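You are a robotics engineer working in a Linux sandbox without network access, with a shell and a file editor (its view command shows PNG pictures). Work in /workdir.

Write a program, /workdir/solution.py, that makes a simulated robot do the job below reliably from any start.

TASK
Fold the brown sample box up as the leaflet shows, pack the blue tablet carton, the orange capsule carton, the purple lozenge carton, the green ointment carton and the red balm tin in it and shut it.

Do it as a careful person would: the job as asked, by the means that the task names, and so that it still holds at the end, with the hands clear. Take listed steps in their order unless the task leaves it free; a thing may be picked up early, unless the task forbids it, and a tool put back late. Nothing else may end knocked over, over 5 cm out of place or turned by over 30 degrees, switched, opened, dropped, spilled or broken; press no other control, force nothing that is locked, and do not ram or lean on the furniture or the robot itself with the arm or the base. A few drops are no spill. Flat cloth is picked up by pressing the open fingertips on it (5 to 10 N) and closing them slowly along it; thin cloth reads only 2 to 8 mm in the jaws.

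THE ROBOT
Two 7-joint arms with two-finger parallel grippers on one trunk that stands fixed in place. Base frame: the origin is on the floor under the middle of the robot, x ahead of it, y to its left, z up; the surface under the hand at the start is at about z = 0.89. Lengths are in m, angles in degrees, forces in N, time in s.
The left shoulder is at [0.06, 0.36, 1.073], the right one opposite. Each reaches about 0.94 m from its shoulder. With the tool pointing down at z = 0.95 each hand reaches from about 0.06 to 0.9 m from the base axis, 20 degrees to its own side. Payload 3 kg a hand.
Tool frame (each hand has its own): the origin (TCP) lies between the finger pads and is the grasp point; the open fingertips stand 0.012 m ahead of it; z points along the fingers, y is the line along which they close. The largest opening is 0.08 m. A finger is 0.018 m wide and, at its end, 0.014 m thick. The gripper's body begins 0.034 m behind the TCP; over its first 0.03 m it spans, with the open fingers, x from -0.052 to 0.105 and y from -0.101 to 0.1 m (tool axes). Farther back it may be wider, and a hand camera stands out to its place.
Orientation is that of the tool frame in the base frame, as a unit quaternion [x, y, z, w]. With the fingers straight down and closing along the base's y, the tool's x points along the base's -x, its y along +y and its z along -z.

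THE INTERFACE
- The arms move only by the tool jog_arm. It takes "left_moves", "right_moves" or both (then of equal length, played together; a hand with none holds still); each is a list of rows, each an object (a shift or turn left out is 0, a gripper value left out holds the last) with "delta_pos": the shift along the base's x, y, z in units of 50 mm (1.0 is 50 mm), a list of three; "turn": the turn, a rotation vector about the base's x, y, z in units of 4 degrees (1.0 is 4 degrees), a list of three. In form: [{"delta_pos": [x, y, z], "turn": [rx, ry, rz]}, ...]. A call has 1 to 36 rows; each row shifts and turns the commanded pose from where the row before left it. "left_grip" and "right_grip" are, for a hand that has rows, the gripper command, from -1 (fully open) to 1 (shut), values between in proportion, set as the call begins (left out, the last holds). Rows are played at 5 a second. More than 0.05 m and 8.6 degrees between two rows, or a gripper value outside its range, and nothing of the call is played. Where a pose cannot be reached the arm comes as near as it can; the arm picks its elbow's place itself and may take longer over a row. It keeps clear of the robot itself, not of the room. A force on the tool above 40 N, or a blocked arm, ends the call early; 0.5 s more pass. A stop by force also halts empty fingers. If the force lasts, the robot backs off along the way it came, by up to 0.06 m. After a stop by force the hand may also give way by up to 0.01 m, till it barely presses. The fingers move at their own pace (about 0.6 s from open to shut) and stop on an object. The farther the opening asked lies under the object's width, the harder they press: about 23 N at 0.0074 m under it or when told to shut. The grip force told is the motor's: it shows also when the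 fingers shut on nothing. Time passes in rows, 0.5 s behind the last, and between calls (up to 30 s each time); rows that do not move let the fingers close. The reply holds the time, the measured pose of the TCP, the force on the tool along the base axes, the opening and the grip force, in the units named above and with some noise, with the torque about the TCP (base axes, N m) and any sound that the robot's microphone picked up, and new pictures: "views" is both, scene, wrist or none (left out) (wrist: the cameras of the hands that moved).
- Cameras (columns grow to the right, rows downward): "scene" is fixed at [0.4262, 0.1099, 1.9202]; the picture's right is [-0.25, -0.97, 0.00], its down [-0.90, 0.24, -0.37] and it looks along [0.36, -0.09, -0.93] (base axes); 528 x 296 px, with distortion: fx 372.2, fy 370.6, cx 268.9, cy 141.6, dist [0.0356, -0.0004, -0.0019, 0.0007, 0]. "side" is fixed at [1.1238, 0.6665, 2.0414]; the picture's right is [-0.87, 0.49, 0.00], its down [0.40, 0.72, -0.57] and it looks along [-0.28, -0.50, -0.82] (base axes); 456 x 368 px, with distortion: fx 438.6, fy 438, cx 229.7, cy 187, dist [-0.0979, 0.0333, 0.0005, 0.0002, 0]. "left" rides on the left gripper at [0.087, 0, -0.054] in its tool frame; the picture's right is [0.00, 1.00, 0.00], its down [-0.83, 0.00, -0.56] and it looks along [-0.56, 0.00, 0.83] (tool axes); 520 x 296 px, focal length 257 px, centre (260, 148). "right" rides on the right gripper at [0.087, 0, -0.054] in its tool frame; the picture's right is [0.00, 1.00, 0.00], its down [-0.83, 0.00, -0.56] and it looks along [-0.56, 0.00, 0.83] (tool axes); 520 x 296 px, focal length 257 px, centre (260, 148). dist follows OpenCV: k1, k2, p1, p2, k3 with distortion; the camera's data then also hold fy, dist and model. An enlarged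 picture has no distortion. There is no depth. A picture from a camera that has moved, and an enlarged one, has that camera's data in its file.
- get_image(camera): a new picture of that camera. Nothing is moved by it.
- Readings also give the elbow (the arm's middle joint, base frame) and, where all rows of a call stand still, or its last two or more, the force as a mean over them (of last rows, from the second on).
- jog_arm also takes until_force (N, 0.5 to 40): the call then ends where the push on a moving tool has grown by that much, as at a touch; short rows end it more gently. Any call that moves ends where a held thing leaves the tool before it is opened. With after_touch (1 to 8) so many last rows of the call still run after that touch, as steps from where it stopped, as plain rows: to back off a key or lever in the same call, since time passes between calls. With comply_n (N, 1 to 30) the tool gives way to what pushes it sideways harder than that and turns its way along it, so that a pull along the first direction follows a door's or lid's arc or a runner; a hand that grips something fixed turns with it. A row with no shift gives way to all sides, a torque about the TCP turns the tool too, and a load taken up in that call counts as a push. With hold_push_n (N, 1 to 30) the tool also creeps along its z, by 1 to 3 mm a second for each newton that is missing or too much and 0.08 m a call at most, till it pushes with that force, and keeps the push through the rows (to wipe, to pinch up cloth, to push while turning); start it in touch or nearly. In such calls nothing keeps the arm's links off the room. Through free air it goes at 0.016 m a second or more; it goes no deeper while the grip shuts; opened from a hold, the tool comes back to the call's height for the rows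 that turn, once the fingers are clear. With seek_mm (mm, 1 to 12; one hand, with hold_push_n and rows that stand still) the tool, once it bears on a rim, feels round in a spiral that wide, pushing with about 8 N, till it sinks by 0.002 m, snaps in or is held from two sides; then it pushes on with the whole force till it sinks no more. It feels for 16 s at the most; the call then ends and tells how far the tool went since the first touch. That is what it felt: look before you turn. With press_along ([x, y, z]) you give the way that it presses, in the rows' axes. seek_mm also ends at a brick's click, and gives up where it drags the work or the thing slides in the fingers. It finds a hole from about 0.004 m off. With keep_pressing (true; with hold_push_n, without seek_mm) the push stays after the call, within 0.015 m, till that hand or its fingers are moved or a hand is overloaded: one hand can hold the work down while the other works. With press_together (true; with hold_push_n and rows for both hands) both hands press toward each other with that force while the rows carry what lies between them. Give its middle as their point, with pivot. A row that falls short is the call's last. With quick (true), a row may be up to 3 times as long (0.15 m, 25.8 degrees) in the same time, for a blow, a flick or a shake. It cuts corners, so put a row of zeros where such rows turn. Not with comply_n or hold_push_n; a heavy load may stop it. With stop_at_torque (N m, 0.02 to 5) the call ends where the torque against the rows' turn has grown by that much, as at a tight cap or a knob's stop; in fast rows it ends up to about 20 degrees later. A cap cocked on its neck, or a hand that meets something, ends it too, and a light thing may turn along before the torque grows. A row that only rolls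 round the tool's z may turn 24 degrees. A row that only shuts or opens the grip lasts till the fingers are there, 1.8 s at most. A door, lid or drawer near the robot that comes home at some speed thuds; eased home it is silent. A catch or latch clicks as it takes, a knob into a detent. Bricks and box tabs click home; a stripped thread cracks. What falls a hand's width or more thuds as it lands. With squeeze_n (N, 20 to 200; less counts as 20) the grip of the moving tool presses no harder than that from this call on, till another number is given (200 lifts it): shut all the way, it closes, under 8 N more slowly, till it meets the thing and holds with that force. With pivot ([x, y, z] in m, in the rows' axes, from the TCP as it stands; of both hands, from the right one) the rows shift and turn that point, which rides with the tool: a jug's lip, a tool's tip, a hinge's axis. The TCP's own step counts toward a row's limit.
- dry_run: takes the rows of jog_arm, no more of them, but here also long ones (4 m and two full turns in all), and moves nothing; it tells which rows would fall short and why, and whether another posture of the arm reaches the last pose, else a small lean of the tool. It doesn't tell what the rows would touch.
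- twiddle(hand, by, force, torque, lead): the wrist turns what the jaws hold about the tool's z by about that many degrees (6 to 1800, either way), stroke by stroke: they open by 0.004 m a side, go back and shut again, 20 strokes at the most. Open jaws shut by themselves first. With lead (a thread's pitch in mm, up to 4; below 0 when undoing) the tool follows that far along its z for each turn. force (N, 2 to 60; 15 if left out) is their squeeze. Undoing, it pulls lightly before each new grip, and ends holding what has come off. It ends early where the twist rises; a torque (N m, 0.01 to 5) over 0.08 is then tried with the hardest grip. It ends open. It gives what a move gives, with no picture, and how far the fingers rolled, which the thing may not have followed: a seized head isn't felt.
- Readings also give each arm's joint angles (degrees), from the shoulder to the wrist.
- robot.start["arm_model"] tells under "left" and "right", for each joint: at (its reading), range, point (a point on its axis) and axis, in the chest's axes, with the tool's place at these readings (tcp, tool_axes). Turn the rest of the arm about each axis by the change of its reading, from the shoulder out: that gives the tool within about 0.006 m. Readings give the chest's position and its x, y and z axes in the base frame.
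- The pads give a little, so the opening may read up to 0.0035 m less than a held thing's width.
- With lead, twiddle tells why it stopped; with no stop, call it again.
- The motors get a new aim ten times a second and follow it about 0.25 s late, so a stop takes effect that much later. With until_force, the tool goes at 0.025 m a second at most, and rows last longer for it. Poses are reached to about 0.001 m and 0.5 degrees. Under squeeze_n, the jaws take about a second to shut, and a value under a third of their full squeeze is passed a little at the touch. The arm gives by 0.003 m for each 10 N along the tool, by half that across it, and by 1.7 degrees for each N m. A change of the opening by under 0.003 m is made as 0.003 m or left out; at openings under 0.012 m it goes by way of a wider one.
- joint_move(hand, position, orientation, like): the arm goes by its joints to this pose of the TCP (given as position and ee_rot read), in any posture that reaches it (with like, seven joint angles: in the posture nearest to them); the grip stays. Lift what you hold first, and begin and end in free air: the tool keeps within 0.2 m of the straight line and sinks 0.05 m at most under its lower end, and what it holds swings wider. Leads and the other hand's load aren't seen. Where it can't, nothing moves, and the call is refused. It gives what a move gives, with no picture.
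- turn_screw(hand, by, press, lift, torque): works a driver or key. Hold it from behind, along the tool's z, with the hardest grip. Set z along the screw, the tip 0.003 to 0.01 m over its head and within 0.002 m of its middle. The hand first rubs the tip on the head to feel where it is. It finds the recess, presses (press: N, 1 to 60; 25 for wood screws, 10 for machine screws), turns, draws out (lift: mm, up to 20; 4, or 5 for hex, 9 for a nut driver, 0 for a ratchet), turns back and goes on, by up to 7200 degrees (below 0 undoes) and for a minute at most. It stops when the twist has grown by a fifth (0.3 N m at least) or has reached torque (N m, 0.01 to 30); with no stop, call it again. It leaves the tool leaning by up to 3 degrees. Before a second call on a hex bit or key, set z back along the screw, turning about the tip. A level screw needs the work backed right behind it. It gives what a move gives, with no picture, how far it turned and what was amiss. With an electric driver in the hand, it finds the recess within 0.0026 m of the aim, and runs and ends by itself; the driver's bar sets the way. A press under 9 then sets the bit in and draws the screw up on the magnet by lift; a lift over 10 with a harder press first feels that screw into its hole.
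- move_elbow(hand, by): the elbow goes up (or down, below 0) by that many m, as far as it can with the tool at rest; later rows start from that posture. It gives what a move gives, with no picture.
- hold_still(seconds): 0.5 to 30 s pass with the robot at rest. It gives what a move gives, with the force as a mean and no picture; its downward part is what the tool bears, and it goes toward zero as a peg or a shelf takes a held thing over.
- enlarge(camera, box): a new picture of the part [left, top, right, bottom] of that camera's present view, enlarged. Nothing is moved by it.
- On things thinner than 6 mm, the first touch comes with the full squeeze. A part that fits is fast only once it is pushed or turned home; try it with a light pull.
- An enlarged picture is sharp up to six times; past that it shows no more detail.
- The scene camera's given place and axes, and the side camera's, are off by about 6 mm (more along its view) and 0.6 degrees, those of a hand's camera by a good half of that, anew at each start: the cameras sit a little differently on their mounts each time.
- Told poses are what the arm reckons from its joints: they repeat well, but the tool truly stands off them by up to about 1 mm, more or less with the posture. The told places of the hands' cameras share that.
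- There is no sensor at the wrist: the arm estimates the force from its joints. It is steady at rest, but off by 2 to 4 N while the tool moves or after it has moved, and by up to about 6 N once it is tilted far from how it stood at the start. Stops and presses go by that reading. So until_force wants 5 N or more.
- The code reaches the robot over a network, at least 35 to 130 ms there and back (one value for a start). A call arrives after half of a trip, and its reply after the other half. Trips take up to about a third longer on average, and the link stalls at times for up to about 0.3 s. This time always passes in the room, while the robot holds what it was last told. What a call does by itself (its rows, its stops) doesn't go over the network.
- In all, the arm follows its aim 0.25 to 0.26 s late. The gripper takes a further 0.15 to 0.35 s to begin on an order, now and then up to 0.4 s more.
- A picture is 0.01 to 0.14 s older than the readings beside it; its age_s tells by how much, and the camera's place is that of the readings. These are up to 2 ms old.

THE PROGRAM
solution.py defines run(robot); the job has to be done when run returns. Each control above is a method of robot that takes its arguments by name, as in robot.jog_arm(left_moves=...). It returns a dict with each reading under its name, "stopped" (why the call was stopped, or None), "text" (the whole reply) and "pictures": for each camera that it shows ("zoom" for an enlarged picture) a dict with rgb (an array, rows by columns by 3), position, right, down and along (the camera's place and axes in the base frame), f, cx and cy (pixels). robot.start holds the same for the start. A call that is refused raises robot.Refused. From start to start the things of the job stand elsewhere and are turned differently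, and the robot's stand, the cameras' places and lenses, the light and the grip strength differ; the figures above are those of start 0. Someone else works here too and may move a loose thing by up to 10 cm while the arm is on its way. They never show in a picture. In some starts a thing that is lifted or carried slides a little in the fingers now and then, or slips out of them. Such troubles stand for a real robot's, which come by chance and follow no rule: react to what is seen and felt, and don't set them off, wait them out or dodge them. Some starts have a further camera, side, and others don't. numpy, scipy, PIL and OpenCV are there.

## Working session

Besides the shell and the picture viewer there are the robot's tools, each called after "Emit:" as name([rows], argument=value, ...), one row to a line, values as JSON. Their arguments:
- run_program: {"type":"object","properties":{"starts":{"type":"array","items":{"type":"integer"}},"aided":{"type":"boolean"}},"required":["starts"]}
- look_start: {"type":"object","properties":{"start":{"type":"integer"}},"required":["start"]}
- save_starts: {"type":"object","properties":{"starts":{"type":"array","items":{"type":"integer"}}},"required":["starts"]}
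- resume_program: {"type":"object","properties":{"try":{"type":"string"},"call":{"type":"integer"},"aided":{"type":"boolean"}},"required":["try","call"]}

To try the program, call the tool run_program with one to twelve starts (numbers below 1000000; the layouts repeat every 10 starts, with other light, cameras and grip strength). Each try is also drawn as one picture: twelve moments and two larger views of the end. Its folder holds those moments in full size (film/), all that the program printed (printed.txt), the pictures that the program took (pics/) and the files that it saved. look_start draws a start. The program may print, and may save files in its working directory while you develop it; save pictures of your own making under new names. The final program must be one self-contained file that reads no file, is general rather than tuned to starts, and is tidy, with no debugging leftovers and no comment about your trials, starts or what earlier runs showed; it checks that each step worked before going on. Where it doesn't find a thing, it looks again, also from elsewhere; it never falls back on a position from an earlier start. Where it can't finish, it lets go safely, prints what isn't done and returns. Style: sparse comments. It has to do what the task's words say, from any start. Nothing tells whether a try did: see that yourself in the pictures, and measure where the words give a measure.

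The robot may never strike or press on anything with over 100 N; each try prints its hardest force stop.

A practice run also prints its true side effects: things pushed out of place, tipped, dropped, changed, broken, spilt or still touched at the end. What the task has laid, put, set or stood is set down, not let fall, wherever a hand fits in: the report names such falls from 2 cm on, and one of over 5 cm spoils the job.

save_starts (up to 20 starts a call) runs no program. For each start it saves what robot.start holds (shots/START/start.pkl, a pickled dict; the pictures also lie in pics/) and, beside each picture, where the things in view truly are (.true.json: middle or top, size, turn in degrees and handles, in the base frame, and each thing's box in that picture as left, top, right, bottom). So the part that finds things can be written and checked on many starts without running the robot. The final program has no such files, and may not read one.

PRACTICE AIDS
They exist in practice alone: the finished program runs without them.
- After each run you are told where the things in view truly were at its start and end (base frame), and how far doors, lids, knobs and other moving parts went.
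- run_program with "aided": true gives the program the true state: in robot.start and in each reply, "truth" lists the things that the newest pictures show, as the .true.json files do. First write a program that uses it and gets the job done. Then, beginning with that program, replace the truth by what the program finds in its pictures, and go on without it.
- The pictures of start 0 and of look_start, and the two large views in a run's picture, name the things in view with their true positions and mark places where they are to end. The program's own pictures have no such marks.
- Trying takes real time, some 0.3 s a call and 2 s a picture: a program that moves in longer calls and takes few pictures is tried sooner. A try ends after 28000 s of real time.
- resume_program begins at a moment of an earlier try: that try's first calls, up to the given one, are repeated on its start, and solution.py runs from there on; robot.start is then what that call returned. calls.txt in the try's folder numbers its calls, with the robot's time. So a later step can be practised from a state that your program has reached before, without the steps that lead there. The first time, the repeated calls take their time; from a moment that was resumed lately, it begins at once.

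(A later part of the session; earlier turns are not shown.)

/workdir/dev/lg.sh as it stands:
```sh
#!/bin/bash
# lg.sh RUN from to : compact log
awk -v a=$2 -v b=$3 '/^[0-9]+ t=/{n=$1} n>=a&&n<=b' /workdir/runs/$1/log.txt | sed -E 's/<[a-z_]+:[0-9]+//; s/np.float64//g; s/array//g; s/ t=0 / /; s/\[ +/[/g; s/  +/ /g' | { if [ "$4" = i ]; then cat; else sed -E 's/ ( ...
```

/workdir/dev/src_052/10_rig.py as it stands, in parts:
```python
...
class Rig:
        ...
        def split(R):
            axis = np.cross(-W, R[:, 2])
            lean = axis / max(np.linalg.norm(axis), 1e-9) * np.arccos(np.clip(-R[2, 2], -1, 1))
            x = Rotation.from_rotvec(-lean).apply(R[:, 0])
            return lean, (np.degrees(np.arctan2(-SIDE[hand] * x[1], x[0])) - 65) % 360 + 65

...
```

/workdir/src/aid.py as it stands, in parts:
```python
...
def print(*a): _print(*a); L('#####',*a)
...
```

```bash
cd /workdir && grep -n -A32 "def raise_lid\|def push_lid" dev/src_052/50_fold.py | head -60
```

```text
283:    def push_lid_up(self):
284-        """Tip the box to get a finger under the lid, and push the back wall up against the sides."""
285-        rig, box, u, R = self.rig, self.box, -45, leaning('left', 50)
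286-
287-        def holding(pitch, depth=0):
288-            Q = turn(U, pitch)
289-            return self.pressing('right', box.tip(Q @ np.array([u, 5, 25]) - 75.5 * V, Q @ aim(-W, -U)), depth)
290-
291-        def low(v):
292-            return box.tip(np.array([u, v, 10]), R)
293-
294-        def behind(angle, s):
295-            hinge, along, out = lid_axes(angle)
296-            if angle < 40:
297-                return box.tip(u * U + hinge + 138 * along + 1.5 * out - 9 * R[:, 0] + (138 - s) * R[:, 2], R)
298-            return box.tip(u * U + hinge + s * along + out * (1.5 + 9 * abs(out @ R[:, 0])), R)
299-
300-        self.approach({'right': holding(0, -45), 'left': low(305)}, {'right': 36, 'left': 0}, self.clearance())
301-        rig.move('right', [holding(0)], step=20)
302-        self.pinch('right', 9.3)
303-        rig.move('right', [holding(a) for a in (2, 4, 6)])
304-        rig.move('left', [low(254)], step=10)
305-        rig.go({'right': [holding(a) for a in (4, 2, 0)], 'left': [behind(a, 132) for a in (9, 11, 13)]})
306-        rig.move('right', [holding(0, 6)], step=3)
307-        rig.move('left', [behind(a, np.interp(a, (13, 45), (132, 115))) for a in range(16, 101, 3)])
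308-        rig.wait(7)
309-        rig.move('left', [behind(a, 115) for a in range(96, 39, -4)])
310-        box.angles.update(back=40, lid=9)
311-        rig.move('left', [rig.shifted('left', 70 * V)])
312-        rig.travel({'left': (np.array([0.55, 0.4, 1.12]), leaning('left', 30))}, clear=130)
313-        rig.move('right', [holding(0)], step=3)
314-        rig.move('right', [WORK.tip(np.array([u, -70.5, 25]), aim(-W, -U))], step=10, swing=2)
315-        self.box = box.at(WORK)
--
318:    def raise_lid(self):
319-        self.bring(LID_WORK)
320-        self.repeat(self.push_lid_up, lambda: self.box.angles['back'] + self.box.angles['lid'] > 42, 'back', 'lid')
321-
322-    def tuck_lid_in(self):
323-        """The left hand cups the lid and backs the box while the right one tucks the flap in."""
324-        rig, box, R = self.rig, self.box, leaning('right', 62)
325-
326-        def ahead(v, w):
327-            """The right fingertips in front of the box, with their upper edge at v, w."""
328-            return box.tip(np.array([0, v, w]) - 9 * R[:, 0], R)
329-
330-        def pinning(depth):
331-            return self.pressing('right', ahead(-70.5 + 18 * cos(62), 50 + 18 * sin(62)), depth)
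332-
333-        def cupping(angle, back=0):
334-            tilt = np.interp(angle, (60, 155, 165, 180), (52, 27, 27, 17))
335-            forward = sin(tilt) * W - cos(tilt) * V
336-            hinge, along, out = lid_axes(angle)
337-            p = hinge + np.interp(angle, (70, 145), (115, 70)) * along
338-            p = p + out * (1.5 + 7 * abs(out @ forward)) - 43 * forward
339-            heel = (p - 36 * forward) @ V - HALF_V - 1.5
340-            p = p - along * np.interp(angle, (145, 155), (0, heel)) / min(along @ V, -0.5)
341-            return box.tip(p + back * V, aim(-sin(tilt) * V - cos(tilt) * W, -U))
342-
343-        def tucking(lid, flap, give):
```

```bash
cd /workdir && n=$(grep "tuck_lid_in" runs/053_start67/log.txt | head -1 | cut -d' ' -f1); dev/lg.sh 053_start67 $((n-10)) $((n+22)) x 200;  echo; n=$(grep "tuck_lid_in" runs/052_start57/log.txt | head -1 | cut -d' ' -f1); dev/lg.sh 052_start57 $((n-10)) $((n+10)) x 200; for s in 60 61 62 63 65 66 67 68 69; do grep "^LOOK" runs/053_start$s/log.txt | grep -o "back=[0-9]* lid=[0-9]*" | sed 's/back=//;s/ lid=/\//' | tr '\n' ' '; echo; done
```

```text
736 t=1702 inspect:800 | L [34.7 99.1 201.1] F[1 -2 1] o79.8 g0
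737 t=1705 inspect:800 | L [43.2 51.1 141.5] F[2 1 0] o79.8 g0
738 inspect:800 PIC left fs=89 ffe=90 nbe=85 fbe=85 top=88 back=32 lid=6 flap=55 fw=91 BOX [1.4 0.4] 0
739 t=1709 inspect:800 | L [44.6 49.1 140.1] F[0 -1 0] o79.8 g0
740 inspect:800 PIC left fs=89 ffe=90 nbe=85 fbe=85 top=88 inner=91 back=32 lid=6 fw=91 BOX [1.4 0.4] 0
741 t=1714 inspect:800 | L [44.7 50.3 140.2] F[1 -4 0] o79.8 g0
742 inspect:800 PIC left fs=89 ffe=90 nbe=85 fbe=85 top=88 back=32 lid=6 flap=55 fw=91 BOX [1.4 0.4] 0
 POSED purple 0.67 [46.6 46.5 9.6] x [1. -0.02 -0.01] z [-0.01 0.01 -1. ] TRUE (([46.1, 47.8, 12. ]), 0, 180)
 LAID purple [0.66 0.083] 0 level 3.0 pitch -0 [66. 38. 18.] upset True
743 t=1720 look:734 | L [-0.4 312.8 223. ] F[2 -2 0] o79.8 g0 | R [-0.3 -187.9 223.7] F[0 -1 2] o80.1 g0
744 look:734 PIC left nfe=90 ffe=90 front=89 top=88 inner=91 lid=6 flap=55 nw=91 fw=91 BOX [1.4 0.4] 0
745 look:734 PIC right nfe=90 ffe=90 front=89 top=88 inner=91 lid=6 flap=55 nw=91 fw=91 BOX [1.4 0.4] 0
 settle 0.99
LOOK [0.6142 0.0355] 0.8 true at (([1.8, 0.5]), (0.2)) front=85 top=90 inner=90 back=32 lid=6 flap=55 ns=90 nw=92 nfe=85 nbe=90 fs=89 fw=91 ffe=85 fbe=88
##### STOWED purple lozenge carton
 SIGHT green True (([0.586, -0. ]), 1, 3) ('true at', ([-0.3, 1.3]), 0) [0.8, 0.75, 0.8, 1.02, 0.54, 0.31, 0.54, 0.75]
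##### STOWED green ointment carton
 SIGHT red True (([0.663, 0.026]), -90, 3) ('true at', ([1.9, 0.6]), -4) [0.71, 0.71]
##### STOWED red balm tin
746 t=1726 approach:767 | L [-0.3 253.2 88.9] F[3 -2 0] o72.0 g0 | R [0.2 -114.1 82.3] F[0 0 2] o50.1 g0
747 confirm:762 PIC right nfe=90 ffe=90 front=89 top=88 inner=91 lid=6 flap=59 nw=91 fw=91 BOX [1.6 -8.5] 0
 overhang n=185 beyond=0.39 on=0.61
748 confirm:762 PIC left nfe=90 ffe=90 front=89 top=88 inner=91 lid=6 flap=56 nw=91 fw=91 BOX [1.6 -8.5] 0
 overhang n=153 beyond=0.04 on=0.85
749 t=1727 tuck_lid_in:1217 | R [0.1 -66.6 77.1] F[0 0 3] o50.1 g0
750 t=1728 press:865 | R [-0.1 -66.4 64.1] F[0 1 4] o50.1 g0
751 t=1729 press:867 | R [-0.3 -66.7 55.9] F[0 2 20] o49.8 g0
752 t=1730 press:869 | R [-0.3 -66.7 55.9] F[0 3 20] o49.8 g0
753 t=1737 tuck_lid_in:1219 | L [1.6 63.1 97.6] F[3 -2 5] o72.2 g1
 ! stopped in row 35 (left hand): the force on the tool passed its limit at 48 N (the readings are from after the stop); the commanded pose is now the measured one
##### Trying again: stopped in row 35 (left hand): the force on the tool passed its limit at 48 N (the readings are from after the stop); the commanded pose is now the measured one
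754 t=1739 back_off:818 | L [1.5 63.3 97.6] F[2 -1 3] o80.1 g0
755 t=1741 back_off:820 | L [0.9 102.2 171. ] F[2 -2 0] o80.1 g0
756 t=1742 back_off:818 | R [0.7 -67.2 57. ] F[0 1 4] o59.9 g0
757 t=1745 back_off:820 | R [0.2 -129.3 104.1] F[0 1 1] o59.9 g0
758 t=1749 look:734 | L [0.3 313.1 221.4] F[2 -2 -1] o80.1 g0 | R [0.1 -187.8 222.2] F[-1 1 2] o80.1 g0
759 look:734 PIC left nfe=90 ffe=90 front=89 top=88 inner=91 lid=50 flap=60 nw=92 fw=91 BOX [2.6 -9.5] -1
760 look:734 PIC right nfe=90 ffe=90 front=89 top=88 inner=91 lid=50 flap=60 nw=92 fw=91 BOX [2.6 -9.5] -1
 settle 0.92
761 t=1752 straighten:160 | L [-2.3 321.7 221.4] F[3 -2 0] o80.1 g0 | R [-1.4 -179.6 222.2] F[1 1 3] o80.1 g0
LOOK [0.6164 0.0271] 0.7 true at (([0.6, -1.1]), (-0.7)) front=85 top=89 inner=90 back=30 lid=50 flap=87 ns=91 nw=94 nfe=86 nbe=91 fs=90 fw=93 ffe=85 fbe=88
762 t=1756 approach:767 | L [-0.8 254.2 87.7] F[3 -1 0] o72.0 g0 | R [-0.5 -114.1 81.7] F[0 1 3] o50.1 g0
763 confirm:762 PIC right ns=89 fs=89 nfe=90 ffe=90 front=89 top=88 inner=91 lid=50 flap=60 BOX [0.6 -1.1] -1
 overhang n=191 beyond=0.00 on=1.00
764 confirm:762 PIC left ns=89 fs=89 nfe=90 ffe=90 front=89 top=88 inner=91 lid=50 flap=60 BOX [0.6 -1.1] -1
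 overhang n=186 beyond=0.14 on=0.86
765 t=1758 tuck_lid_in:1217 | R [0.5 -66.1 78.7] F[0 0 3] o50.1 g0
766 t=1758 press:865 | R [0.3 -66.1 64.3] F[0 0 3] o50.1 g0
767 t=1760 press:867 | R [0.6 -67.1 58.2] F[1 0 23] o50.1 g0
768 t=1761 press:869 | R [1.3 -67.6 58. ] F[1 1 23] o50.1 g0

720 t=997 put_in:1176 | R [36.8 -33.1 17.2] F[2 -2 0] o45.4 g25
721 t=999 set_down:1137 | R [36.9 -33.3 13.4] F[0 -1 0] o45.4 g24
722 t=1000 set_down:1138 | R [36.9 -33.3 13.4] F[0 -1 -1] o52.4 g0
723 t=1002 set_down:1140 | R [36.9 -33.9 41.6] F[1 1 -2] o52.4 g0
724 t=1003 hover:1100 | R [37.5 -32.9 82.2] F[1 -1 0] o63.5 g0
725 hover:1101 PIC right fs=89 nfe=90 ffe=90 fbe=86 front=89 top=88 inner=91 back=39 flap=53 BOX [1.1 0. ] -0
 SIGHT red True (([0.657, 0.008]), -90, 3) ('true at', ([1.5, -1.6]), 11) [1.37, 1.37, 0.88]
726 t=1005 stow:1221 | R [37.6 -32.7 152.1] F[1 -1 -1] o63.5 g0
727 t=1012 look:603 | L [-0.1 312. 223.5] F[3 -3 0] o79.9 g0 | R [0.1 -187.1 223. ] F[0 -1 0] o79.9 g0
728 look:603 PIC left nfe=90 ffe=90 front=89 top=88 inner=91 lid=9 flap=53 nw=90 fw=92 BOX [1.1 0. ] -0
729 look:603 PIC right nfe=90 ffe=90 front=89 top=88 inner=91 lid=9 flap=53 nw=90 fw=92 BOX [1.1 0. ] -0
 settle 0.90
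LOOK [0.6184 0.0409] 0.3 true at (([0.6, 0.1]), (-0.3)) front=101 top=90 inner=90 back=38 lid=10 flap=53 ns=90 nw=90 nfe=87 nbe=93 fs=90 fw=92 ffe=85 fbe=90
 SIGHT blue True (([0.557, 0.068]), -89, 3) ('true at', ([-1.7, -0.7]), -1) [0.58, 0.81, 0.77, 0.78, 0.5, 0.65, 0.84, 0.92]
 SIGHT orange True (([0.681, 0.068]), -90, 3) ('true at', ([-1.7, -1.3]), 0) [0.08, -0.06, 0.12, 0.23, 0.01, 0.07, 0.1, 0.16, 0.2, 0.43, 0.3, 0.43, 0.2, 0.0, 0.13, 0.03, 0.61, 0.65, 0.73, 0.79]
 SIGHT purple True (([0.64 , 0.071]), 90, 3) ('true at', ([1.1, 0.7]), 0) [0.65, 0.58, 0.86, 0.86, 0.66, 0.58, 0.9, 0.9]
 SIGHT green True (([0.596, 0.047]), 90, 3) ('true at', ([1.9, 1. ]), 0) [0.55, 0.83, 0.8, 0.97, 0.3, 0.69, 0.5, 0.53]
 SIGHT red True (([0.655, 0.007]), -90, 3) ('true at', ([-0.3, -0.4]), 11) [0.98]
730 t=1020 approach:636 | L [-0.1 254.4 88.3] F[3 -2 -1] o72.1 g0 | R [0.2 -114.1 82. ] F[0 -1 1] o50.0 g0
731 confirm:631 PIC right nfe=90 ffe=90 front=89 top=88 inner=91 lid=9 flap=53 nw=90 fw=92 BOX [0.6 0.1] -0
 overhang n=190 beyond=0.00 on=1.00
732 confirm:631 PIC left nfe=90 ffe=90 front=89 top=88 inner=91 lid=9 flap=53 nw=90 fw=92 BOX [0.6 0.1] -0
 overhang n=98 beyond=0.00 on=1.00
733 t=1022 tuck_lid_in:1040 | R [-0.4 -66.2 77.4] F[1 -1 0] o50.0 g0
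734 t=1022 press:715 | R [-0.2 -66.2 64.3] F[1 -1 0] o50.0 g0
735 t=1024 press:717 | R [0.3 -67.1 57.5] F[2 -1 19] o50.0 g0
736 t=1025 press:719 | R [0.3 -67.1 57.5] F[2 -1 19] o50.0 g0
737 t=1032 tuck_lid_in:1042 | L [-1.4 52.6 68.7] F[2 0 -2] o71.8 g0 M+ M+
740 t=1033 tuck_lid_in:1042 | L [-1.1 48.8 66.9] F[1 -1 -2] o71.8 g0 M+ M+
30/13 2/7 4/7 4/7 7/4 44/2 44/2 44/2 41/2 41/2 40/1 32/49 29/51 29/51 29/51 
32/11 5/4 7/4 6/5 7/4 39/8 38/10 39/8 40/7 38/9 39/8 38/9 37/11 39/8 38/8 41/5 40/6 
33/10 4/4 7/4 7/3 7/4 39/9 40/8 39/9 39/10 40/9 40/9 41/7 37/6 37/5 36/6 36/5 36/5 36/5 36/6 35/6 32/6 32/6 33/5 32/6 31/7 32/7 33/6 21/47 22/46 22/47 22/46 
32/12 5/3 5/5 5/6 5/7 4/7 41/6 40/7 40/7 40/7 41/6 40/7 40/8 40/7 39/8 40/8 41/6 39/7 38/8 38/7 38/6 39/6 38/7 50/54 56/49 59/44 58/46 
31/11 3/3 5/3 5/5 6/4 7/3 40/9 40/9 40/9 39/10 38/10 39/10 39/10 39/9 39/10 39/8 39/5 40/4 33/4 32/5 33/5 34/6 35/6 35/5 35/5 35/5 35/5 35/4 35/4 32/3 32/4 30/5 28/5 27/5 30/44 
31/13 3/6 5/5 6/4 6/6 6/5 38/9 39/9 39/9 38/9 38/9 39/8 39/7 39/8 39/8 39/7 39/7 39/6 39/6 39/6 39/6 39/6 39/7 39/6 38/7 38/7 38/7 38/7 39/6 38/7 38/6 47/32 87/94 
33/10 5/4 6/4 7/3 7/4 41/7 42/6 41/6 40/6 40/6 39/7 41/5 40/6 41/5 41/5 41/5 41/5 34/5 33/6 32/6 32/7 32/6 30/50 29/49 28/50 28/51 
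32/11 5/4 7/4 6/5 7/4 6/4 41/8 41/8 42/6 42/6 42/6 41/6 42/5 41/6 41/6 42/6 41/7 41/7 40/7 41/5 41/6 40/7 40/7 41/6 51/53 57/47 59/45 58/46 
33/10 5/4 7/3 7/3 8/4 7/5 39/8 39/9 39/9 39/8 39/8 39/8 39/8 39/8 40/7 40/7 32/2 31/3 31/3 33/4 33/4 32/5 32/5 32/5 30/4 29/5 27/7 26/9 
```

```bash
cd /workdir && for s in 60 61 62 63 64 65 66 67 68 69; do echo == $s; grep "POSED" runs/053_start$s/log.txt | sed -E 's/array//g; s/ +/ /g; s/\[ /[/g; s/POSED //' | python3 -c "
import sys,re,numpy as np
last=None
for l in sys.stdin:
    n=[float(x) for x in re.findall(r'-?\d+\.?\d*',l)]
    c=l.split()[0]
    if len(n)<15: print(c,n[0],n[1:4],'NO TRUTH'); continue
    sc,m,x,z,t,yaw,tilt=n[0],np.array(n[1:4]),np.array(n[4:7]),np.array(n[7:10]),np.array(n[10:13]),n[13],n[14]
    e=m-t; ye=(np.degrees(np.arctan2(x[1],x[0]))-yaw+90)%180-90; tl=np.degrees(np.arccos(np.clip(z[2],-1,1)))
    key=(c,tuple(t.round(-1)))
    if key==last and np.linalg.norm(e)<5: continue
    last=key
    print('%-6s %.2f true %s err %s yawerr %.0f tilt %.0f/%.0f'%(c,sc,t.round().astype(int),e.round(0).astype(int),ye if c!='red' else 0,tl,tilt))
"; done
```

```text
== 60
blue   0.39 true [-36 -27  12] err [2 0 0] yawerr -1 tilt 0/0
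orange 0.40 true [ 10 -31  33] err [ 2 -1  1] yawerr 2 tilt 38/40
orange 0.46 true [ 160 -157    9] err [1 0 2] yawerr 0 tilt 0/0
purple 0.37 true [222 572   9] err [-1  2  1] yawerr 1 tilt 0/0
purple 0.48 true [224 572   9] err [  2 -14   2] yawerr -1 tilt 8/0
purple 0.50 true [224 571   9] err [  2 -13   3] yawerr -1 tilt 11/0
purple 0.49 true [223 571   9] err [  3 -12   4] yawerr 3 tilt 11/0
purple 0.47 true [223 572   9] err [  2 -12   2] yawerr 3 tilt 8/0
purple 0.46 true [224 571   9] err [  2 -12   3] yawerr 3 tilt 8/0
green  0.33 true [ 80 397  10] err [5 1 8] yawerr 3 tilt 23/0
green  0.34 true [ 80 397  10] err [ 6  3 12] yawerr 4 tilt 16/0
green  0.37 true [ 79 398  10] err [3 2 6] yawerr 3 tilt 8/0
red    0.35 true [  48 -152    9] err [ 1 -1  1] yawerr 0 tilt 0/180
red    0.54 true [52 -5 12] err [ 1 -1 -1] yawerr 0 tilt 0/180
purple 0.19 true [216 572   9] err [  0 -21  20] yawerr -12 tilt 41/0
purple 0.19 true [216 572   9] err [  0 -20  17] yawerr -10 tilt 35/0
purple 0.18 true [216 572   9] err [ -1 -22  21] yawerr -19 tilt 45/0
green  0.40 true [ 71 398  10] err [-1  0  1] yawerr 0 tilt 0/0
green  0.29 true [116  79  25] err [-4 -7 -2] yawerr -2 tilt 18/19
green  0.40 true [ 80 396  10] err [-1  0  1] yawerr 1 tilt 0/0
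== 61
purple 0.18 true [285 262  13] err [ 1 -1 -3] yawerr -1 tilt 0/0
blue   0.37 true [ -27 -108   33] err [-2 -1 -2] yawerr -0 tilt 46/46
blue   0.57 true [ 136 -149    9] err [-1 -1  1] yawerr 1 tilt 0/0
blue   0.29 true [-30 -99  35] err [-2 -1 -2] yawerr -0 tilt 55/55
blue   0.57 true [ 136 -148    9] err [-1 -1  1] yawerr 0 tilt 0/0
orange 0.32 true [  14 -100   34] err [-3  0 -2] yawerr -1 tilt 49/52
orange 0.57 true [ 134 -147    9] err [-1 -1  1] yawerr 1 tilt 0/0
purple 0.41 true [180 398   9] err [-1  1  1] yawerr 1 tilt 0/0
green  0.39 true [ 44 -26  13] err [  0 -11  -1] yawerr -0 tilt 0/0
green  0.40 true [ 67 400  10] err [0 1 1] yawerr 1 tilt 0/0
green  0.34 true [ 54 -26  35] err [-1 -2 -1] yawerr -1 tilt 31/30
green  0.32 true [  4 392  38] err [-2  0 -1] yawerr -0 tilt 30/30
== 62
purple 0.21 true [255 318  13] err [ 1  0 -1] yawerr -1 tilt 0/0
blue   0.42 true [-35 -24  12] err [ 0 -1  2] yawerr 0 tilt 0/0
orange 0.60 true [ -18 -140    9] err [1 0 1] yawerr -1 tilt 180/180
orange 0.76 true [ 3 19 12] err [ 1  0 -1] yawerr 2 tilt 180/180
orange 0.76 true [-18  28  12] err [ 3  0 -2] yawerr 2 tilt 180/180
purple 0.56 true [ 35 -23  22] err [ 0  0 -7] yawerr 1 tilt 162/143
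purple 0.57 true [ 34 -22  21] err [  4   0 -10] yawerr -1 tilt 180/146
purple 0.57 true [ 34 -23  21] err [  4   1 -10] yawerr 0 tilt 180/148
purple 0.56 true [ 34 -22  20] err [  3   0 -10] yawerr -1 tilt 180/150
purple 0.65 true [ 32 -19  12] err [ 1  0 -2] yawerr 1 tilt 180/180
purple 0.66 true [44  6 12] err [ 2  0 -2] yawerr 0 tilt 180/180
purple 0.63 true [41 52 12] err [ 3  0 -2] yawerr 0 tilt 180/180
green  0.35 true [ 48 -26  35] err [ 1 -1 -3] yawerr 0 tilt 30/29
green  0.38 true [ 32 401  10] err [ 1 -1  1] yawerr -0 tilt 0/0
green  0.38 true [102 381  10] err [1 0 0] yawerr 1 tilt 0/0
red    0.20 true [ 50 -85  23] err [1 2 2] yawerr 0 tilt 101/91
red    0.54 true [  61 -132    9] err [1 1 1] yawerr 0 tilt 0/180
orange 0.73 true [-21  36  12] err [ 4 -1 -2] yawerr 0 tilt 180/180
purple 0.61 true [41 52 12] err [ 0  0 -2] yawerr 1 tilt 180/180
== 63
purple 0.14 true [162 376  13] err [ 2  0 -2] yawerr -0 tilt 0/0
blue   0.66 true [-25  16  12] err [0 0 1] yawerr -0 tilt 180/180
blue   0.66 true [-42  18  12] err [0 0 1] yawerr 0 tilt 180/180
blue   0.66 true [-62  28  12] err [0 0 2] yawerr 0 tilt 180/180
orange 0.42 true [ 11 -34  34] err [-2 -1  2] yawerr 1 tilt 41/43
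orange 0.45 true [ 160 -159    9] err [0 0 4] yawerr -0 tilt 0/0
purple 0.50 true [167 -13   9] err [-2 -1  1] yawerr 0 tilt 180/180
purple 0.64 true [61 -4 12] err [ 0  0 -1] yawerr -1 tilt 180/180
purple 0.65 true [46  6 12] err [1 0 1] yawerr 0 tilt 180/180
purple 0.65 true [46 47 12] err [1 0 1] yawerr -1 tilt 180/180
green  0.27 true [ 77 -30  44] err [ 0 -1  0] yawerr -0 tilt 45/44
green  0.39 true [ 44 398  10] err [0 1 2] yawerr -0 tilt 0/0
green  0.32 true [ 98 -26  58] err [-2 -1  0] yawerr 1 tilt 8/1
green  0.36 true [ 23 -30  13] err [  1 -11   0] yawerr 0 tilt 0/0
red    0.27 true [ 49 -43  27] err [ 1 -3 -3] yawerr 0 tilt 114/47
red    0.57 true [ 162 -148    9] err [0 0 1] yawerr 0 tilt 0/0
blue   0.66 true [-63  30  12] err [ 0 -1  2] yawerr -1 tilt 180/180
purple 0.64 true [46 48 12] err [0 0 0] yawerr -1 tilt 180/180
== 64
purple 0.13 true [292 292  13] err [ 1  1 -2] yawerr -0 tilt 0/0
== 65
blue   0.40 true [-36 -69  60] err [ 0 -2 -3] yawerr 1 tilt 8/5
blue   0.41 true [-42  21  12] err [-1 -2 -1] yawerr -1 tilt 0/0
orange 0.44 true [  15 -341   13] err [-3 -2 -1] yawerr 2 tilt 8/0
orange 0.67 true [13  4 12] err [ 2 -3  0] yawerr -1 tilt 180/180
orange 0.76 true [ 3 20 12] err [ 0 -2 -2] yawerr 1 tilt 180/180
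orange 0.76 true [-18  31  12] err [ 2 -3 -2] yawerr -0 tilt 180/180
purple 0.57 true [ 35 -16  21] err [-1  1 -1] yawerr 1 tilt 160/163
purple 0.71 true [178 502   9] err [-2  1  0] yawerr 1 tilt 180/180
purple 0.09 true [ 29 -24  20] err [0 3 4] yawerr -1 tilt 35/30
purple 0.37 true [ 28 -22  12] err [-2  2  0] yawerr 1 tilt 0/0
green  0.32 true [ 62 -28  38] err [-3  2 -2] yawerr -1 tilt 35/34
green  0.38 true [ 14 414  10] err [1 0 2] yawerr 0 tilt 0/0
green  0.38 true [ 82 398  10] err [-1  2  1] yawerr -1 tilt 0/0
green  0.36 true [ 45 -27  13] err [ 1 -8 -1] yawerr 0 tilt 11/0
green  0.36 true [ 45 -26  13] err [  1 -11   1] yawerr 0 tilt 0/0
green  0.37 true [ 46 -26  13] err [  0 -11  -1] yawerr -1 tilt 0/0
red    0.58 true [  46 -168    9] err [ 0 -2  1] yawerr 0 tilt 180/180
red    0.00 true [  49 -150    9] err [-42 -35  96] yawerr 0 tilt 34/0
red    0.61 true [  48 -144    9] err [ 0 -2  1] yawerr 0 tilt 0/0
red    0.33 true [  26 -134    9] err [-1 -2  1] yawerr 0 tilt 180/0
red    0.33 true [  52 -108    9] err [-1 -2  1] yawerr 0 tilt 0/0
orange 0.73 true [-22  39  12] err [2 0 0] yawerr -1 tilt 180/180
orange 0.75 true [-22  39  12] err [ 167 -174   -2] yawerr -89 tilt 180/180
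orange 0.65 true [  2 -26  32] err [ 0 -2 -5] yawerr -3 tilt 166/180
orange 0.85 true [ 147 -133    9] err [-1 -2  1] yawerr -0 tilt 180/180
== 66
blue   0.41 true [ -22 -111    9] err [ 0 -2  2] yawerr -1 tilt 0/0
orange 0.31 true [ 11 -44  37] err [ 1 -3 -2] yawerr 1 tilt 51/52
orange 0.45 true [ 159 -159    9] err [ 0 -1  2] yawerr -1 tilt 0/0
purple 0.30 true [75 -8 35] err [ 1 -1 -2] yawerr -1 tilt 56/54
purple 0.38 true [156 500   9] err [-1  2  1] yawerr 1 tilt 0/0
green  0.30 true [ 55 -30  36] err [-2 -1  0] yawerr -0 tilt 32/31
green  0.35 true [ 55 -30  36] err [-2 -1 -1] yawerr -0 tilt 33/31
red    0.33 true [  48 -172    9] err [ 0 -2  1] yawerr 0 tilt 180/180
red    0.37 true [ -21 -120    9] err [ 1 -1  1] yawerr 0 tilt 180/180
red    0.00 true [  49 -142    9] err [-158   80   78] yawerr 0 tilt 26/0
red    -0.00 true [ 160 -144    9] err [-140   91   15] yawerr 0 tilt 134/0
red    0.00 true [ 160 -144    9] err [-176  112   36] yawerr 0 tilt 132/0
red    0.00 true [ 160 -144    9] err [-181  115   31] yawerr 0 tilt 134/0
red    -0.01 true [ 161 -145    9] err [-134   91   15] yawerr 0 tilt 46/0
green  0.36 true [ 50 -31  35] err [-1 -2 -1] yawerr -0 tilt 31/29
red    0.00 true [ 160 -139    9] err [-197  116   26] yawerr 0 tilt 87/0
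red    -0.00 true [ 160 -139    9] err [-172   94   16] yawerr 0 tilt 107/0
red    0.00 true [ 160 -139    9] err [-111  142   76] yawerr 0 tilt 60/0
== 67
blue   0.36 true [-48   3  12] err [0 1 1] yawerr -0 tilt 180/180
blue   0.67 true [-42  18  12] err [0 0 2] yawerr 1 tilt 180/180
blue   0.67 true [-55  29  12] err [0 1 1] yawerr 0 tilt 180/180
orange 0.38 true [  11 -107   34] err [-1  0  0] yawerr 0 tilt 49/50
orange 0.56 true [ 140 -149    9] err [0 1 2] yawerr -0 tilt 0/0
purple 0.77 true [165 -13   9] err [-1  0  0] yawerr -1 tilt 180/180
purple 0.68 true [47  6 12] err [ 0  0 -2] yawerr -0 tilt 180/180
purple 0.68 true [47 47 12] err [ 0 -1 -3] yawerr -1 tilt 180/180
green  0.25 true [ 83 -27  48] err [-1  0 -4] yawerr -1 tilt 52/53
green  0.39 true [ 62 401  10] err [0 0 0] yawerr -0 tilt 0/0
green  0.34 true [ 65 -27  38] err [ 0 -1 -4] yawerr 1 tilt 34/35
green  0.38 true [ 52 400  10] err [-2  0  0] yawerr 0 tilt 0/0
red    0.51 true [ 49 -12  12] err [0 0 0] yawerr 0 tilt 8/180
blue   0.67 true [-62  29  12] err [0 1 0] yawerr 1 tilt 180/180
purple 0.67 true [46 48 12] err [ 0 -1 -2] yawerr -1 tilt 180/180
== 68
blue   0.43 true [  31 -367   13] err [1 1 2] yawerr 1 tilt 0/0
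blue   0.44 true [-44   3  12] err [1 2 1] yawerr 0 tilt 180/180
blue   0.67 true [-42  17  12] err [1 1 2] yawerr 0 tilt 180/180
blue   0.67 true [-63  31  12] err [1 1 1] yawerr 0 tilt 180/180
orange 0.55 true [17  2 12] err [ 2 -3  3] yawerr -1 tilt 172/180
orange 0.76 true [ 3 17 12] err [1 0 0] yawerr 0 tilt 180/180
orange 0.75 true [-18  29  12] err [2 0 0] yawerr 0 tilt 180/180
purple 0.38 true [54 -9 12] err [ 2  0 -2] yawerr 1 tilt 0/0
green  0.49 true [131 -28  36] err [ -3  -1 -10] yawerr 0 tilt 18/36
green  0.40 true [ 69 399  10] err [0 0 1] yawerr -1 tilt 0/0
green  0.39 true [ 97 -28  58] err [ 0 -2 -2] yawerr 1 tilt 8/1
green  0.38 true [ 22 -30  13] err [  2 -12  -2] yawerr 0 tilt 0/0
red    0.52 true [ 50 -10  12] err [1 0 2] yawerr 0 tilt 11/180
blue   0.67 true [-63  31  12] err [2 2 0] yawerr 1 tilt 180/180
orange 0.74 true [-18  31  12] err [2 0 2] yawerr 1 tilt 180/180
== 69
blue   0.67 true [-46  14  12] err [ 2  1 -1] yawerr -0 tilt 180/180
blue   0.69 true [-64  30  12] err [2 2 0] yawerr 0 tilt 180/180
orange 0.68 true [  22 -154    9] err [1 0 1] yawerr 0 tilt 180/180
orange 0.74 true [  23 -154    9] err [-5 41  2] yawerr -9 tilt 180/180
orange 0.77 true [ 3 17 12] err [2 0 0] yawerr 2 tilt 180/180
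orange 0.77 true [-18  30  12] err [3 0 0] yawerr 0 tilt 180/180
purple 0.38 true [171 570   9] err [0 1 3] yawerr -3 tilt 8/0
purple 0.45 true [121 -25  32] err [-1  0 -2] yawerr 0 tilt 52/54
purple 0.37 true [179 498   9] err [1 0 1] yawerr -1 tilt 0/0
green  0.32 true [ 56 -28  37] err [ 0  0 -1] yawerr 1 tilt 33/32
green  0.39 true [ 61 386  10] err [ 1 -1  1] yawerr 1 tilt 0/0
red    0.51 true [  49 -141    9] err [1 0 1] yawerr 0 tilt 0/180
blue   0.69 true [-64  30  12] err [2 1 0] yawerr 1 tilt 180/180
orange 0.76 true [-21  31  12] err [ 3 -1  2] yawerr 3 tilt 180/180
```

```bash
cd /workdir && n=$(grep -n "held thing left" runs/053_start60/log.txt | head -1 | cut -d: -f1); sed -n "$((n-8)),$((n+60))p" runs/053_start60/log.txt | sed -E 's/<[a-z_]+:[0-9]+//; s/np.float64//g; s/array//g; s/\[ +/[/g; s/  +/ /g; s/ (nfe|ffe|nbe|fbe|front|top|inner|ns|fs|nw|fw|flap)=[0-9]+//g' | cut -c1-200
```

```text
503 t=1102 hover:1274 | L [210.1 567. 81.1] F[-1 1 2] o54.0 g0
504 t=0 hover:1275 PIC left BOX [-0.7 1. ] -1 blu[-62 32 12]-90 ora[-17 30 12]-89 pur[229 569 9]-169 gre[79 398 10]179 red[182 -382 13]-91
 SIGHT purple True (([0.842, 0.613]), 11, 2) ('true at', ([-1.3, -2.6]), 0) [0.52, 0.81, 0.78, 1.07, 0.51, 0.81, 0.68, 0.97]
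505 t=1104 step_over:1294 | L [211.8 568.3 79.5] F[0 1 1] o54.0 g0
506 t=1106 take:1300 | L [222.9 570.4 36.5] F[0 0 2] o54.0 g0
507 t=1107 take:1301 | L [228.6 572.1 12.9] F[1 0 2] o54.0 g0
508 t=1109 take:1302 | L [228.6 572.1 12.9] F[1 0 2] o37.3 g20
509 t=1110 take:1304 | L [224.9 571. 37.5] F[1 0 3] o0.0 g15
 ! stopped in row 3 (left hand): the held thing left the tool; the commanded pose is now the measured one
##### Trying again: stopped in row 3 (left hand): the held thing left the tool; the commanded pose is now the measured one
510 t=1112 back_off:820 | L [206.7 566.9 120. ] F[0 1 1] o0.0 g15
511 t=1114 back_off:818 | R [1.5 -188.6 227.2] F[2 -2 0] o80.0 g0
512 t=1122 look:734 | L [43.9 364.8 221.9] F[1 2 3] o79.8 g0 | R [0. -188. 223.5] F[2 -1 0] o80.0 g0
513 t=1124 look:734 | L [-0.6 310.4 224.9] F[1 1 3] o79.8 g0 | R [-0.1 -187.9 223.4] F[1 0 0] o80.0 g0
514 t=0 look:734 PIC left lid=8 BOX [-0.7 1. ] -1 blu[-62 32 12]-90 ora[-17 30 12]-89 pur[223 572 9]-168 gre[79 398 10]179 red[182 -382 13]-91
515 t=0 look:734 PIC right lid=8 BOX [-0.7 1. ] -1 blu[-62 32 12]-90 ora[-17 30 12]-89 pur[223 572 9]-168 gre[79 398 10]179 red[182 -382 13]-91
 settle 0.95
LOOK [0.6176 0.0391] 0.5 true at (([-0.6, 0.9]), (-0.5)) back=45
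516 t=1133 inspect:800 | L [137.8 523.1 216.8] F[-1 1 1] o79.8 g0
517 t=1136 inspect:800 | L [169.2 572.3 152. ] F[-1 1 1] o79.8 g0
518 t=0 inspect:800 PIC left BOX [-0.6 0.9] -1 blu[-62 31 12]-90 ora[-17 30 12]-89 pur[222 572 9]-168 gre[79 398 10]179 red[182 -382 13]-91
519 t=1137 inspect:800 | L [168.9 572.8 211.6] F[0 1 1] o79.8 g0
 ! left hand out of reach, approached as far as the arm can: row 2 (row 2: the arm is stretched; short by 0.005 m and 0.0 degrees)
520 t=0 inspect:800 PIC left BOX [-0.6 0.9] -1 blu[-62 31 12]-90 ora[-17 30 12]-89 pur[222 572 9]-168 gre[79 398 10]179 red[182 -382 13]-91
521 t=1144 inspect:800 | L [168.3 572.4 153.5] F[0 0 3] o79.8 g0
522 t=0 inspect:800 PIC left BOX [-0.6 0.9] -1 blu[-62 31 12]-90 ora[-17 30 12]-89 pur[222 572 9]-168 gre[79 398 10]179 red[182 -382 13]-91
 POSED purple 0.37 [221.8 573.9 9.9] x [-0.98 -0.21 -0. ] z [-0. -0.02 1. ] TRUE (([222.4, 571.9, 9. ]), -169, 0)
 LAID purple [0.834 0.615] 12 level 0.9 pitch 0 [66. 38. 18.] upset False
523 t=1148 hover:1274 | L [167.9 572. 213. ] F[-1 0 1] o53.8 g0
 ! left hand out of reach, approached as far as the arm can: row 4 (row 4: the arm is stretched; short by 0.003 m and 4.0 degrees)
524 t=0 hover:1275 PIC left BOX [-0.6 0.9] -1 blu[-62 31 12]-90 ora[-17 30 12]-89 pur[222 572 9]-168 gre[79 398 10]179 red[182 -382 13]-91
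 SIGHT purple True (([0.835, 0.612]), 12, (0.8720247143907169)) ('true at', ([0.4, 0.9]), 0) [0.59, 0.89, 0.75, 0.85, 0.26, 0.82, 0.34, 0.9]
525 t=1150 step_over:1294 | L [168.5 570.1 214.2] F[0 0 1] o53.8 g0
 ! left hand out of reach, approached as far as the arm can: row 4 (row 4: the arm is stretched; short by 0.003 m and 8.0 degrees)
526 t=1154 take:1300 | L [193.6 566.8 77.3] F[-1 0 1] o53.8 g0
 ! left hand out of reach, approached as far as the arm can: row 16 (row 16: joint 7 at its end (1 is at the shoulder); short by 0.007 m and 6.0 degrees)
527 t=1156 take:1301 | L [193.3 567. 52.2] F[-1 1 2] o53.8 g0
##### Trying again: the purple lozenge carton is not between the fingers
528 t=1158 back_off:818 | L [193.3 567.2 53.5] F[-1 1 2] o63.8 g0
529 t=1160 back_off:820 | L [191.6 566.9 105.3] F[-1 0 2] o63.8 g0
 ! left hand out of reach, approached as far as the arm can: row 7 (row 7: joint 7 at its end (1 is at the shoulder); short by 0.007 m and 0.0 degrees)
530 t=1161 back_off:818 | R [0.6 -188.2 225.5] F[1 -1 -2] o80.0 g0
531 t=1162 look:734 | L [190.7 566.9 118. ] F[0 1 1] o79.8 g0 | R [0.6 -188.3 225.5] F[3 -2 -2] o80.0 g0
 ! left hand out of reach, approached as far as the arm can: row 1 (row 1: joint 7 at its end (1 is at the shoulder); short by 0.028 m and 0.0 degrees)
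532 t=1163 look:734 | L [189.5 566.4 117.9] F[0 0 1] o79.8 g0 | R [0.6 -188.3 225.6] F[3 -2 -2] o80.0 g0
 ! left hand out of reach, approached as far as the arm can: row 1 (row 1: joint 7 at its end (1 is at the shoulder); short by 0.007 m and 6.0 degrees)
533 t=0 look:734 PIC left BOX [-0.6 0.9] -1 blu[-62 31 12]-90 ora[-17 30 12]-89 pur[222 572 9]-168 gre[79 398 10]179 red[182 -382 13]-91
534 t=0 look:734 PIC right BOX [-0.6 0.9] -1 blu[-62 31 12]-90 ora[-17 30 12]-89 pur[222 572 9]-168 gre[79 398 10]179 red[182 -382 13]-91
 settle 0.99
LOOK [0.6178 0.0387] 0.7 true at (([-0.8, 1.3]), (-0.7)) back=44 lid=2
535 t=1164 inspect:800 | L [188.8 566.3 127.9] F[0 2 2] o79.8 g0
 ! left hand out of reach, approached as far as the arm can: row 1 (row 1: joint 7 at its end (1 is at the shoulder); short by 0.022 m and 0.0 degrees)
536 t=0 inspect:800 PIC left BOX [-0.8 1.3] -1 blu[-62 32 12]-90 ora[-17 31 12]-89 pur[224 572 9]-168 gre[80 398 10]179 red[181 -382 13]-91
537 t=1166 inspect:800 | L [187.9 565.4 138.3] F[-1 1 2] o79.8 g0
 ! left hand out of reach, approached as far as the arm can: row 1 (row 1: joint 7 at its end (1 is at the shoulder); short by 0.018 m and 0.0 degrees)
538 t=0 inspect:800 PIC left BOX [-0.8 1.3] -1 blu[-62 32 12]-90 ora[-17 31 12]-89 pur[224 572 9]-168 gre[80 398 10]179 red[181 -382 13]-91
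539 t=1167 inspect:800 | L [186.8 565. 147.3] F[-1 1 1] o79.8 g0
 ! left hand out of reach, approached as far as the arm can: row 1 (row 1: joint 7 at its end (1 is at the shoulder); short by 0.029 m and 0.0 degrees)
540 t=1168 inspect:800 | L [185.7 565.1 147.7] F[0 1 1] o79.8 g0
 ! left hand out of reach, approached as far as the arm can: row 1 (row 1: joint 7 at its end (1 is at the shoulder); short by 0.001 m and 7.0 degrees)
541 t=0 inspect:800 PIC left BOX [-0.8 1.3] -1 blu[-62 32 12]-90 ora[-17 31 12]-89 pur[224 572 9]-168 gre[80 398 10]179 red[181 -382 13]-91
 POSED purple 0.48 [226. 557.5 11.1] x [0.98 0.18 -0.01] z [0.03 -0.12 0.99] TRUE (([223.8, 571.8, 9. ]), -169, 0)
 LAID purple [0.837 0.599] 11 level 2.1 pitch -0 [66. 38. 18.] upset False
542 t=1172 hover:1274 | L [184.6 564.2 155.4] F[0 0 1] o53.8 g0
 ! left hand out of reach, approached as far as the arm can: row 1 (row 1: joint 7 at its end (1 is at the shoulder); short by 0.025 m and 0.0 degrees)
543 t=0 hover:1275 PIC left BOX [-0.8 1.3] -1 blu[-62 32 12]-90 ora[-17 31 12]-89 pur[224 572 9]-168 gre[80 398 10]179 red[181 -382 13]-91
 SIGHT purple True (([0.835, 0.616]), 12, (2.1273441797856982)) ('true at', ([-0.6, -3.2]), 0) [0.79, 1.1, 0.79, 1.05, 0.72, 1.1, 0.72, 1.05]
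544 t=1174 hover:1274 | L [184.1 563.4 164.1] F[0 0 1] o53.8 g0
 ! left hand out of reach, approached as far as the arm can: row 1 (row 1: joint 7 at its end (1 is at the shoulder); short by 0.02 m and 0.0 degrees)
```

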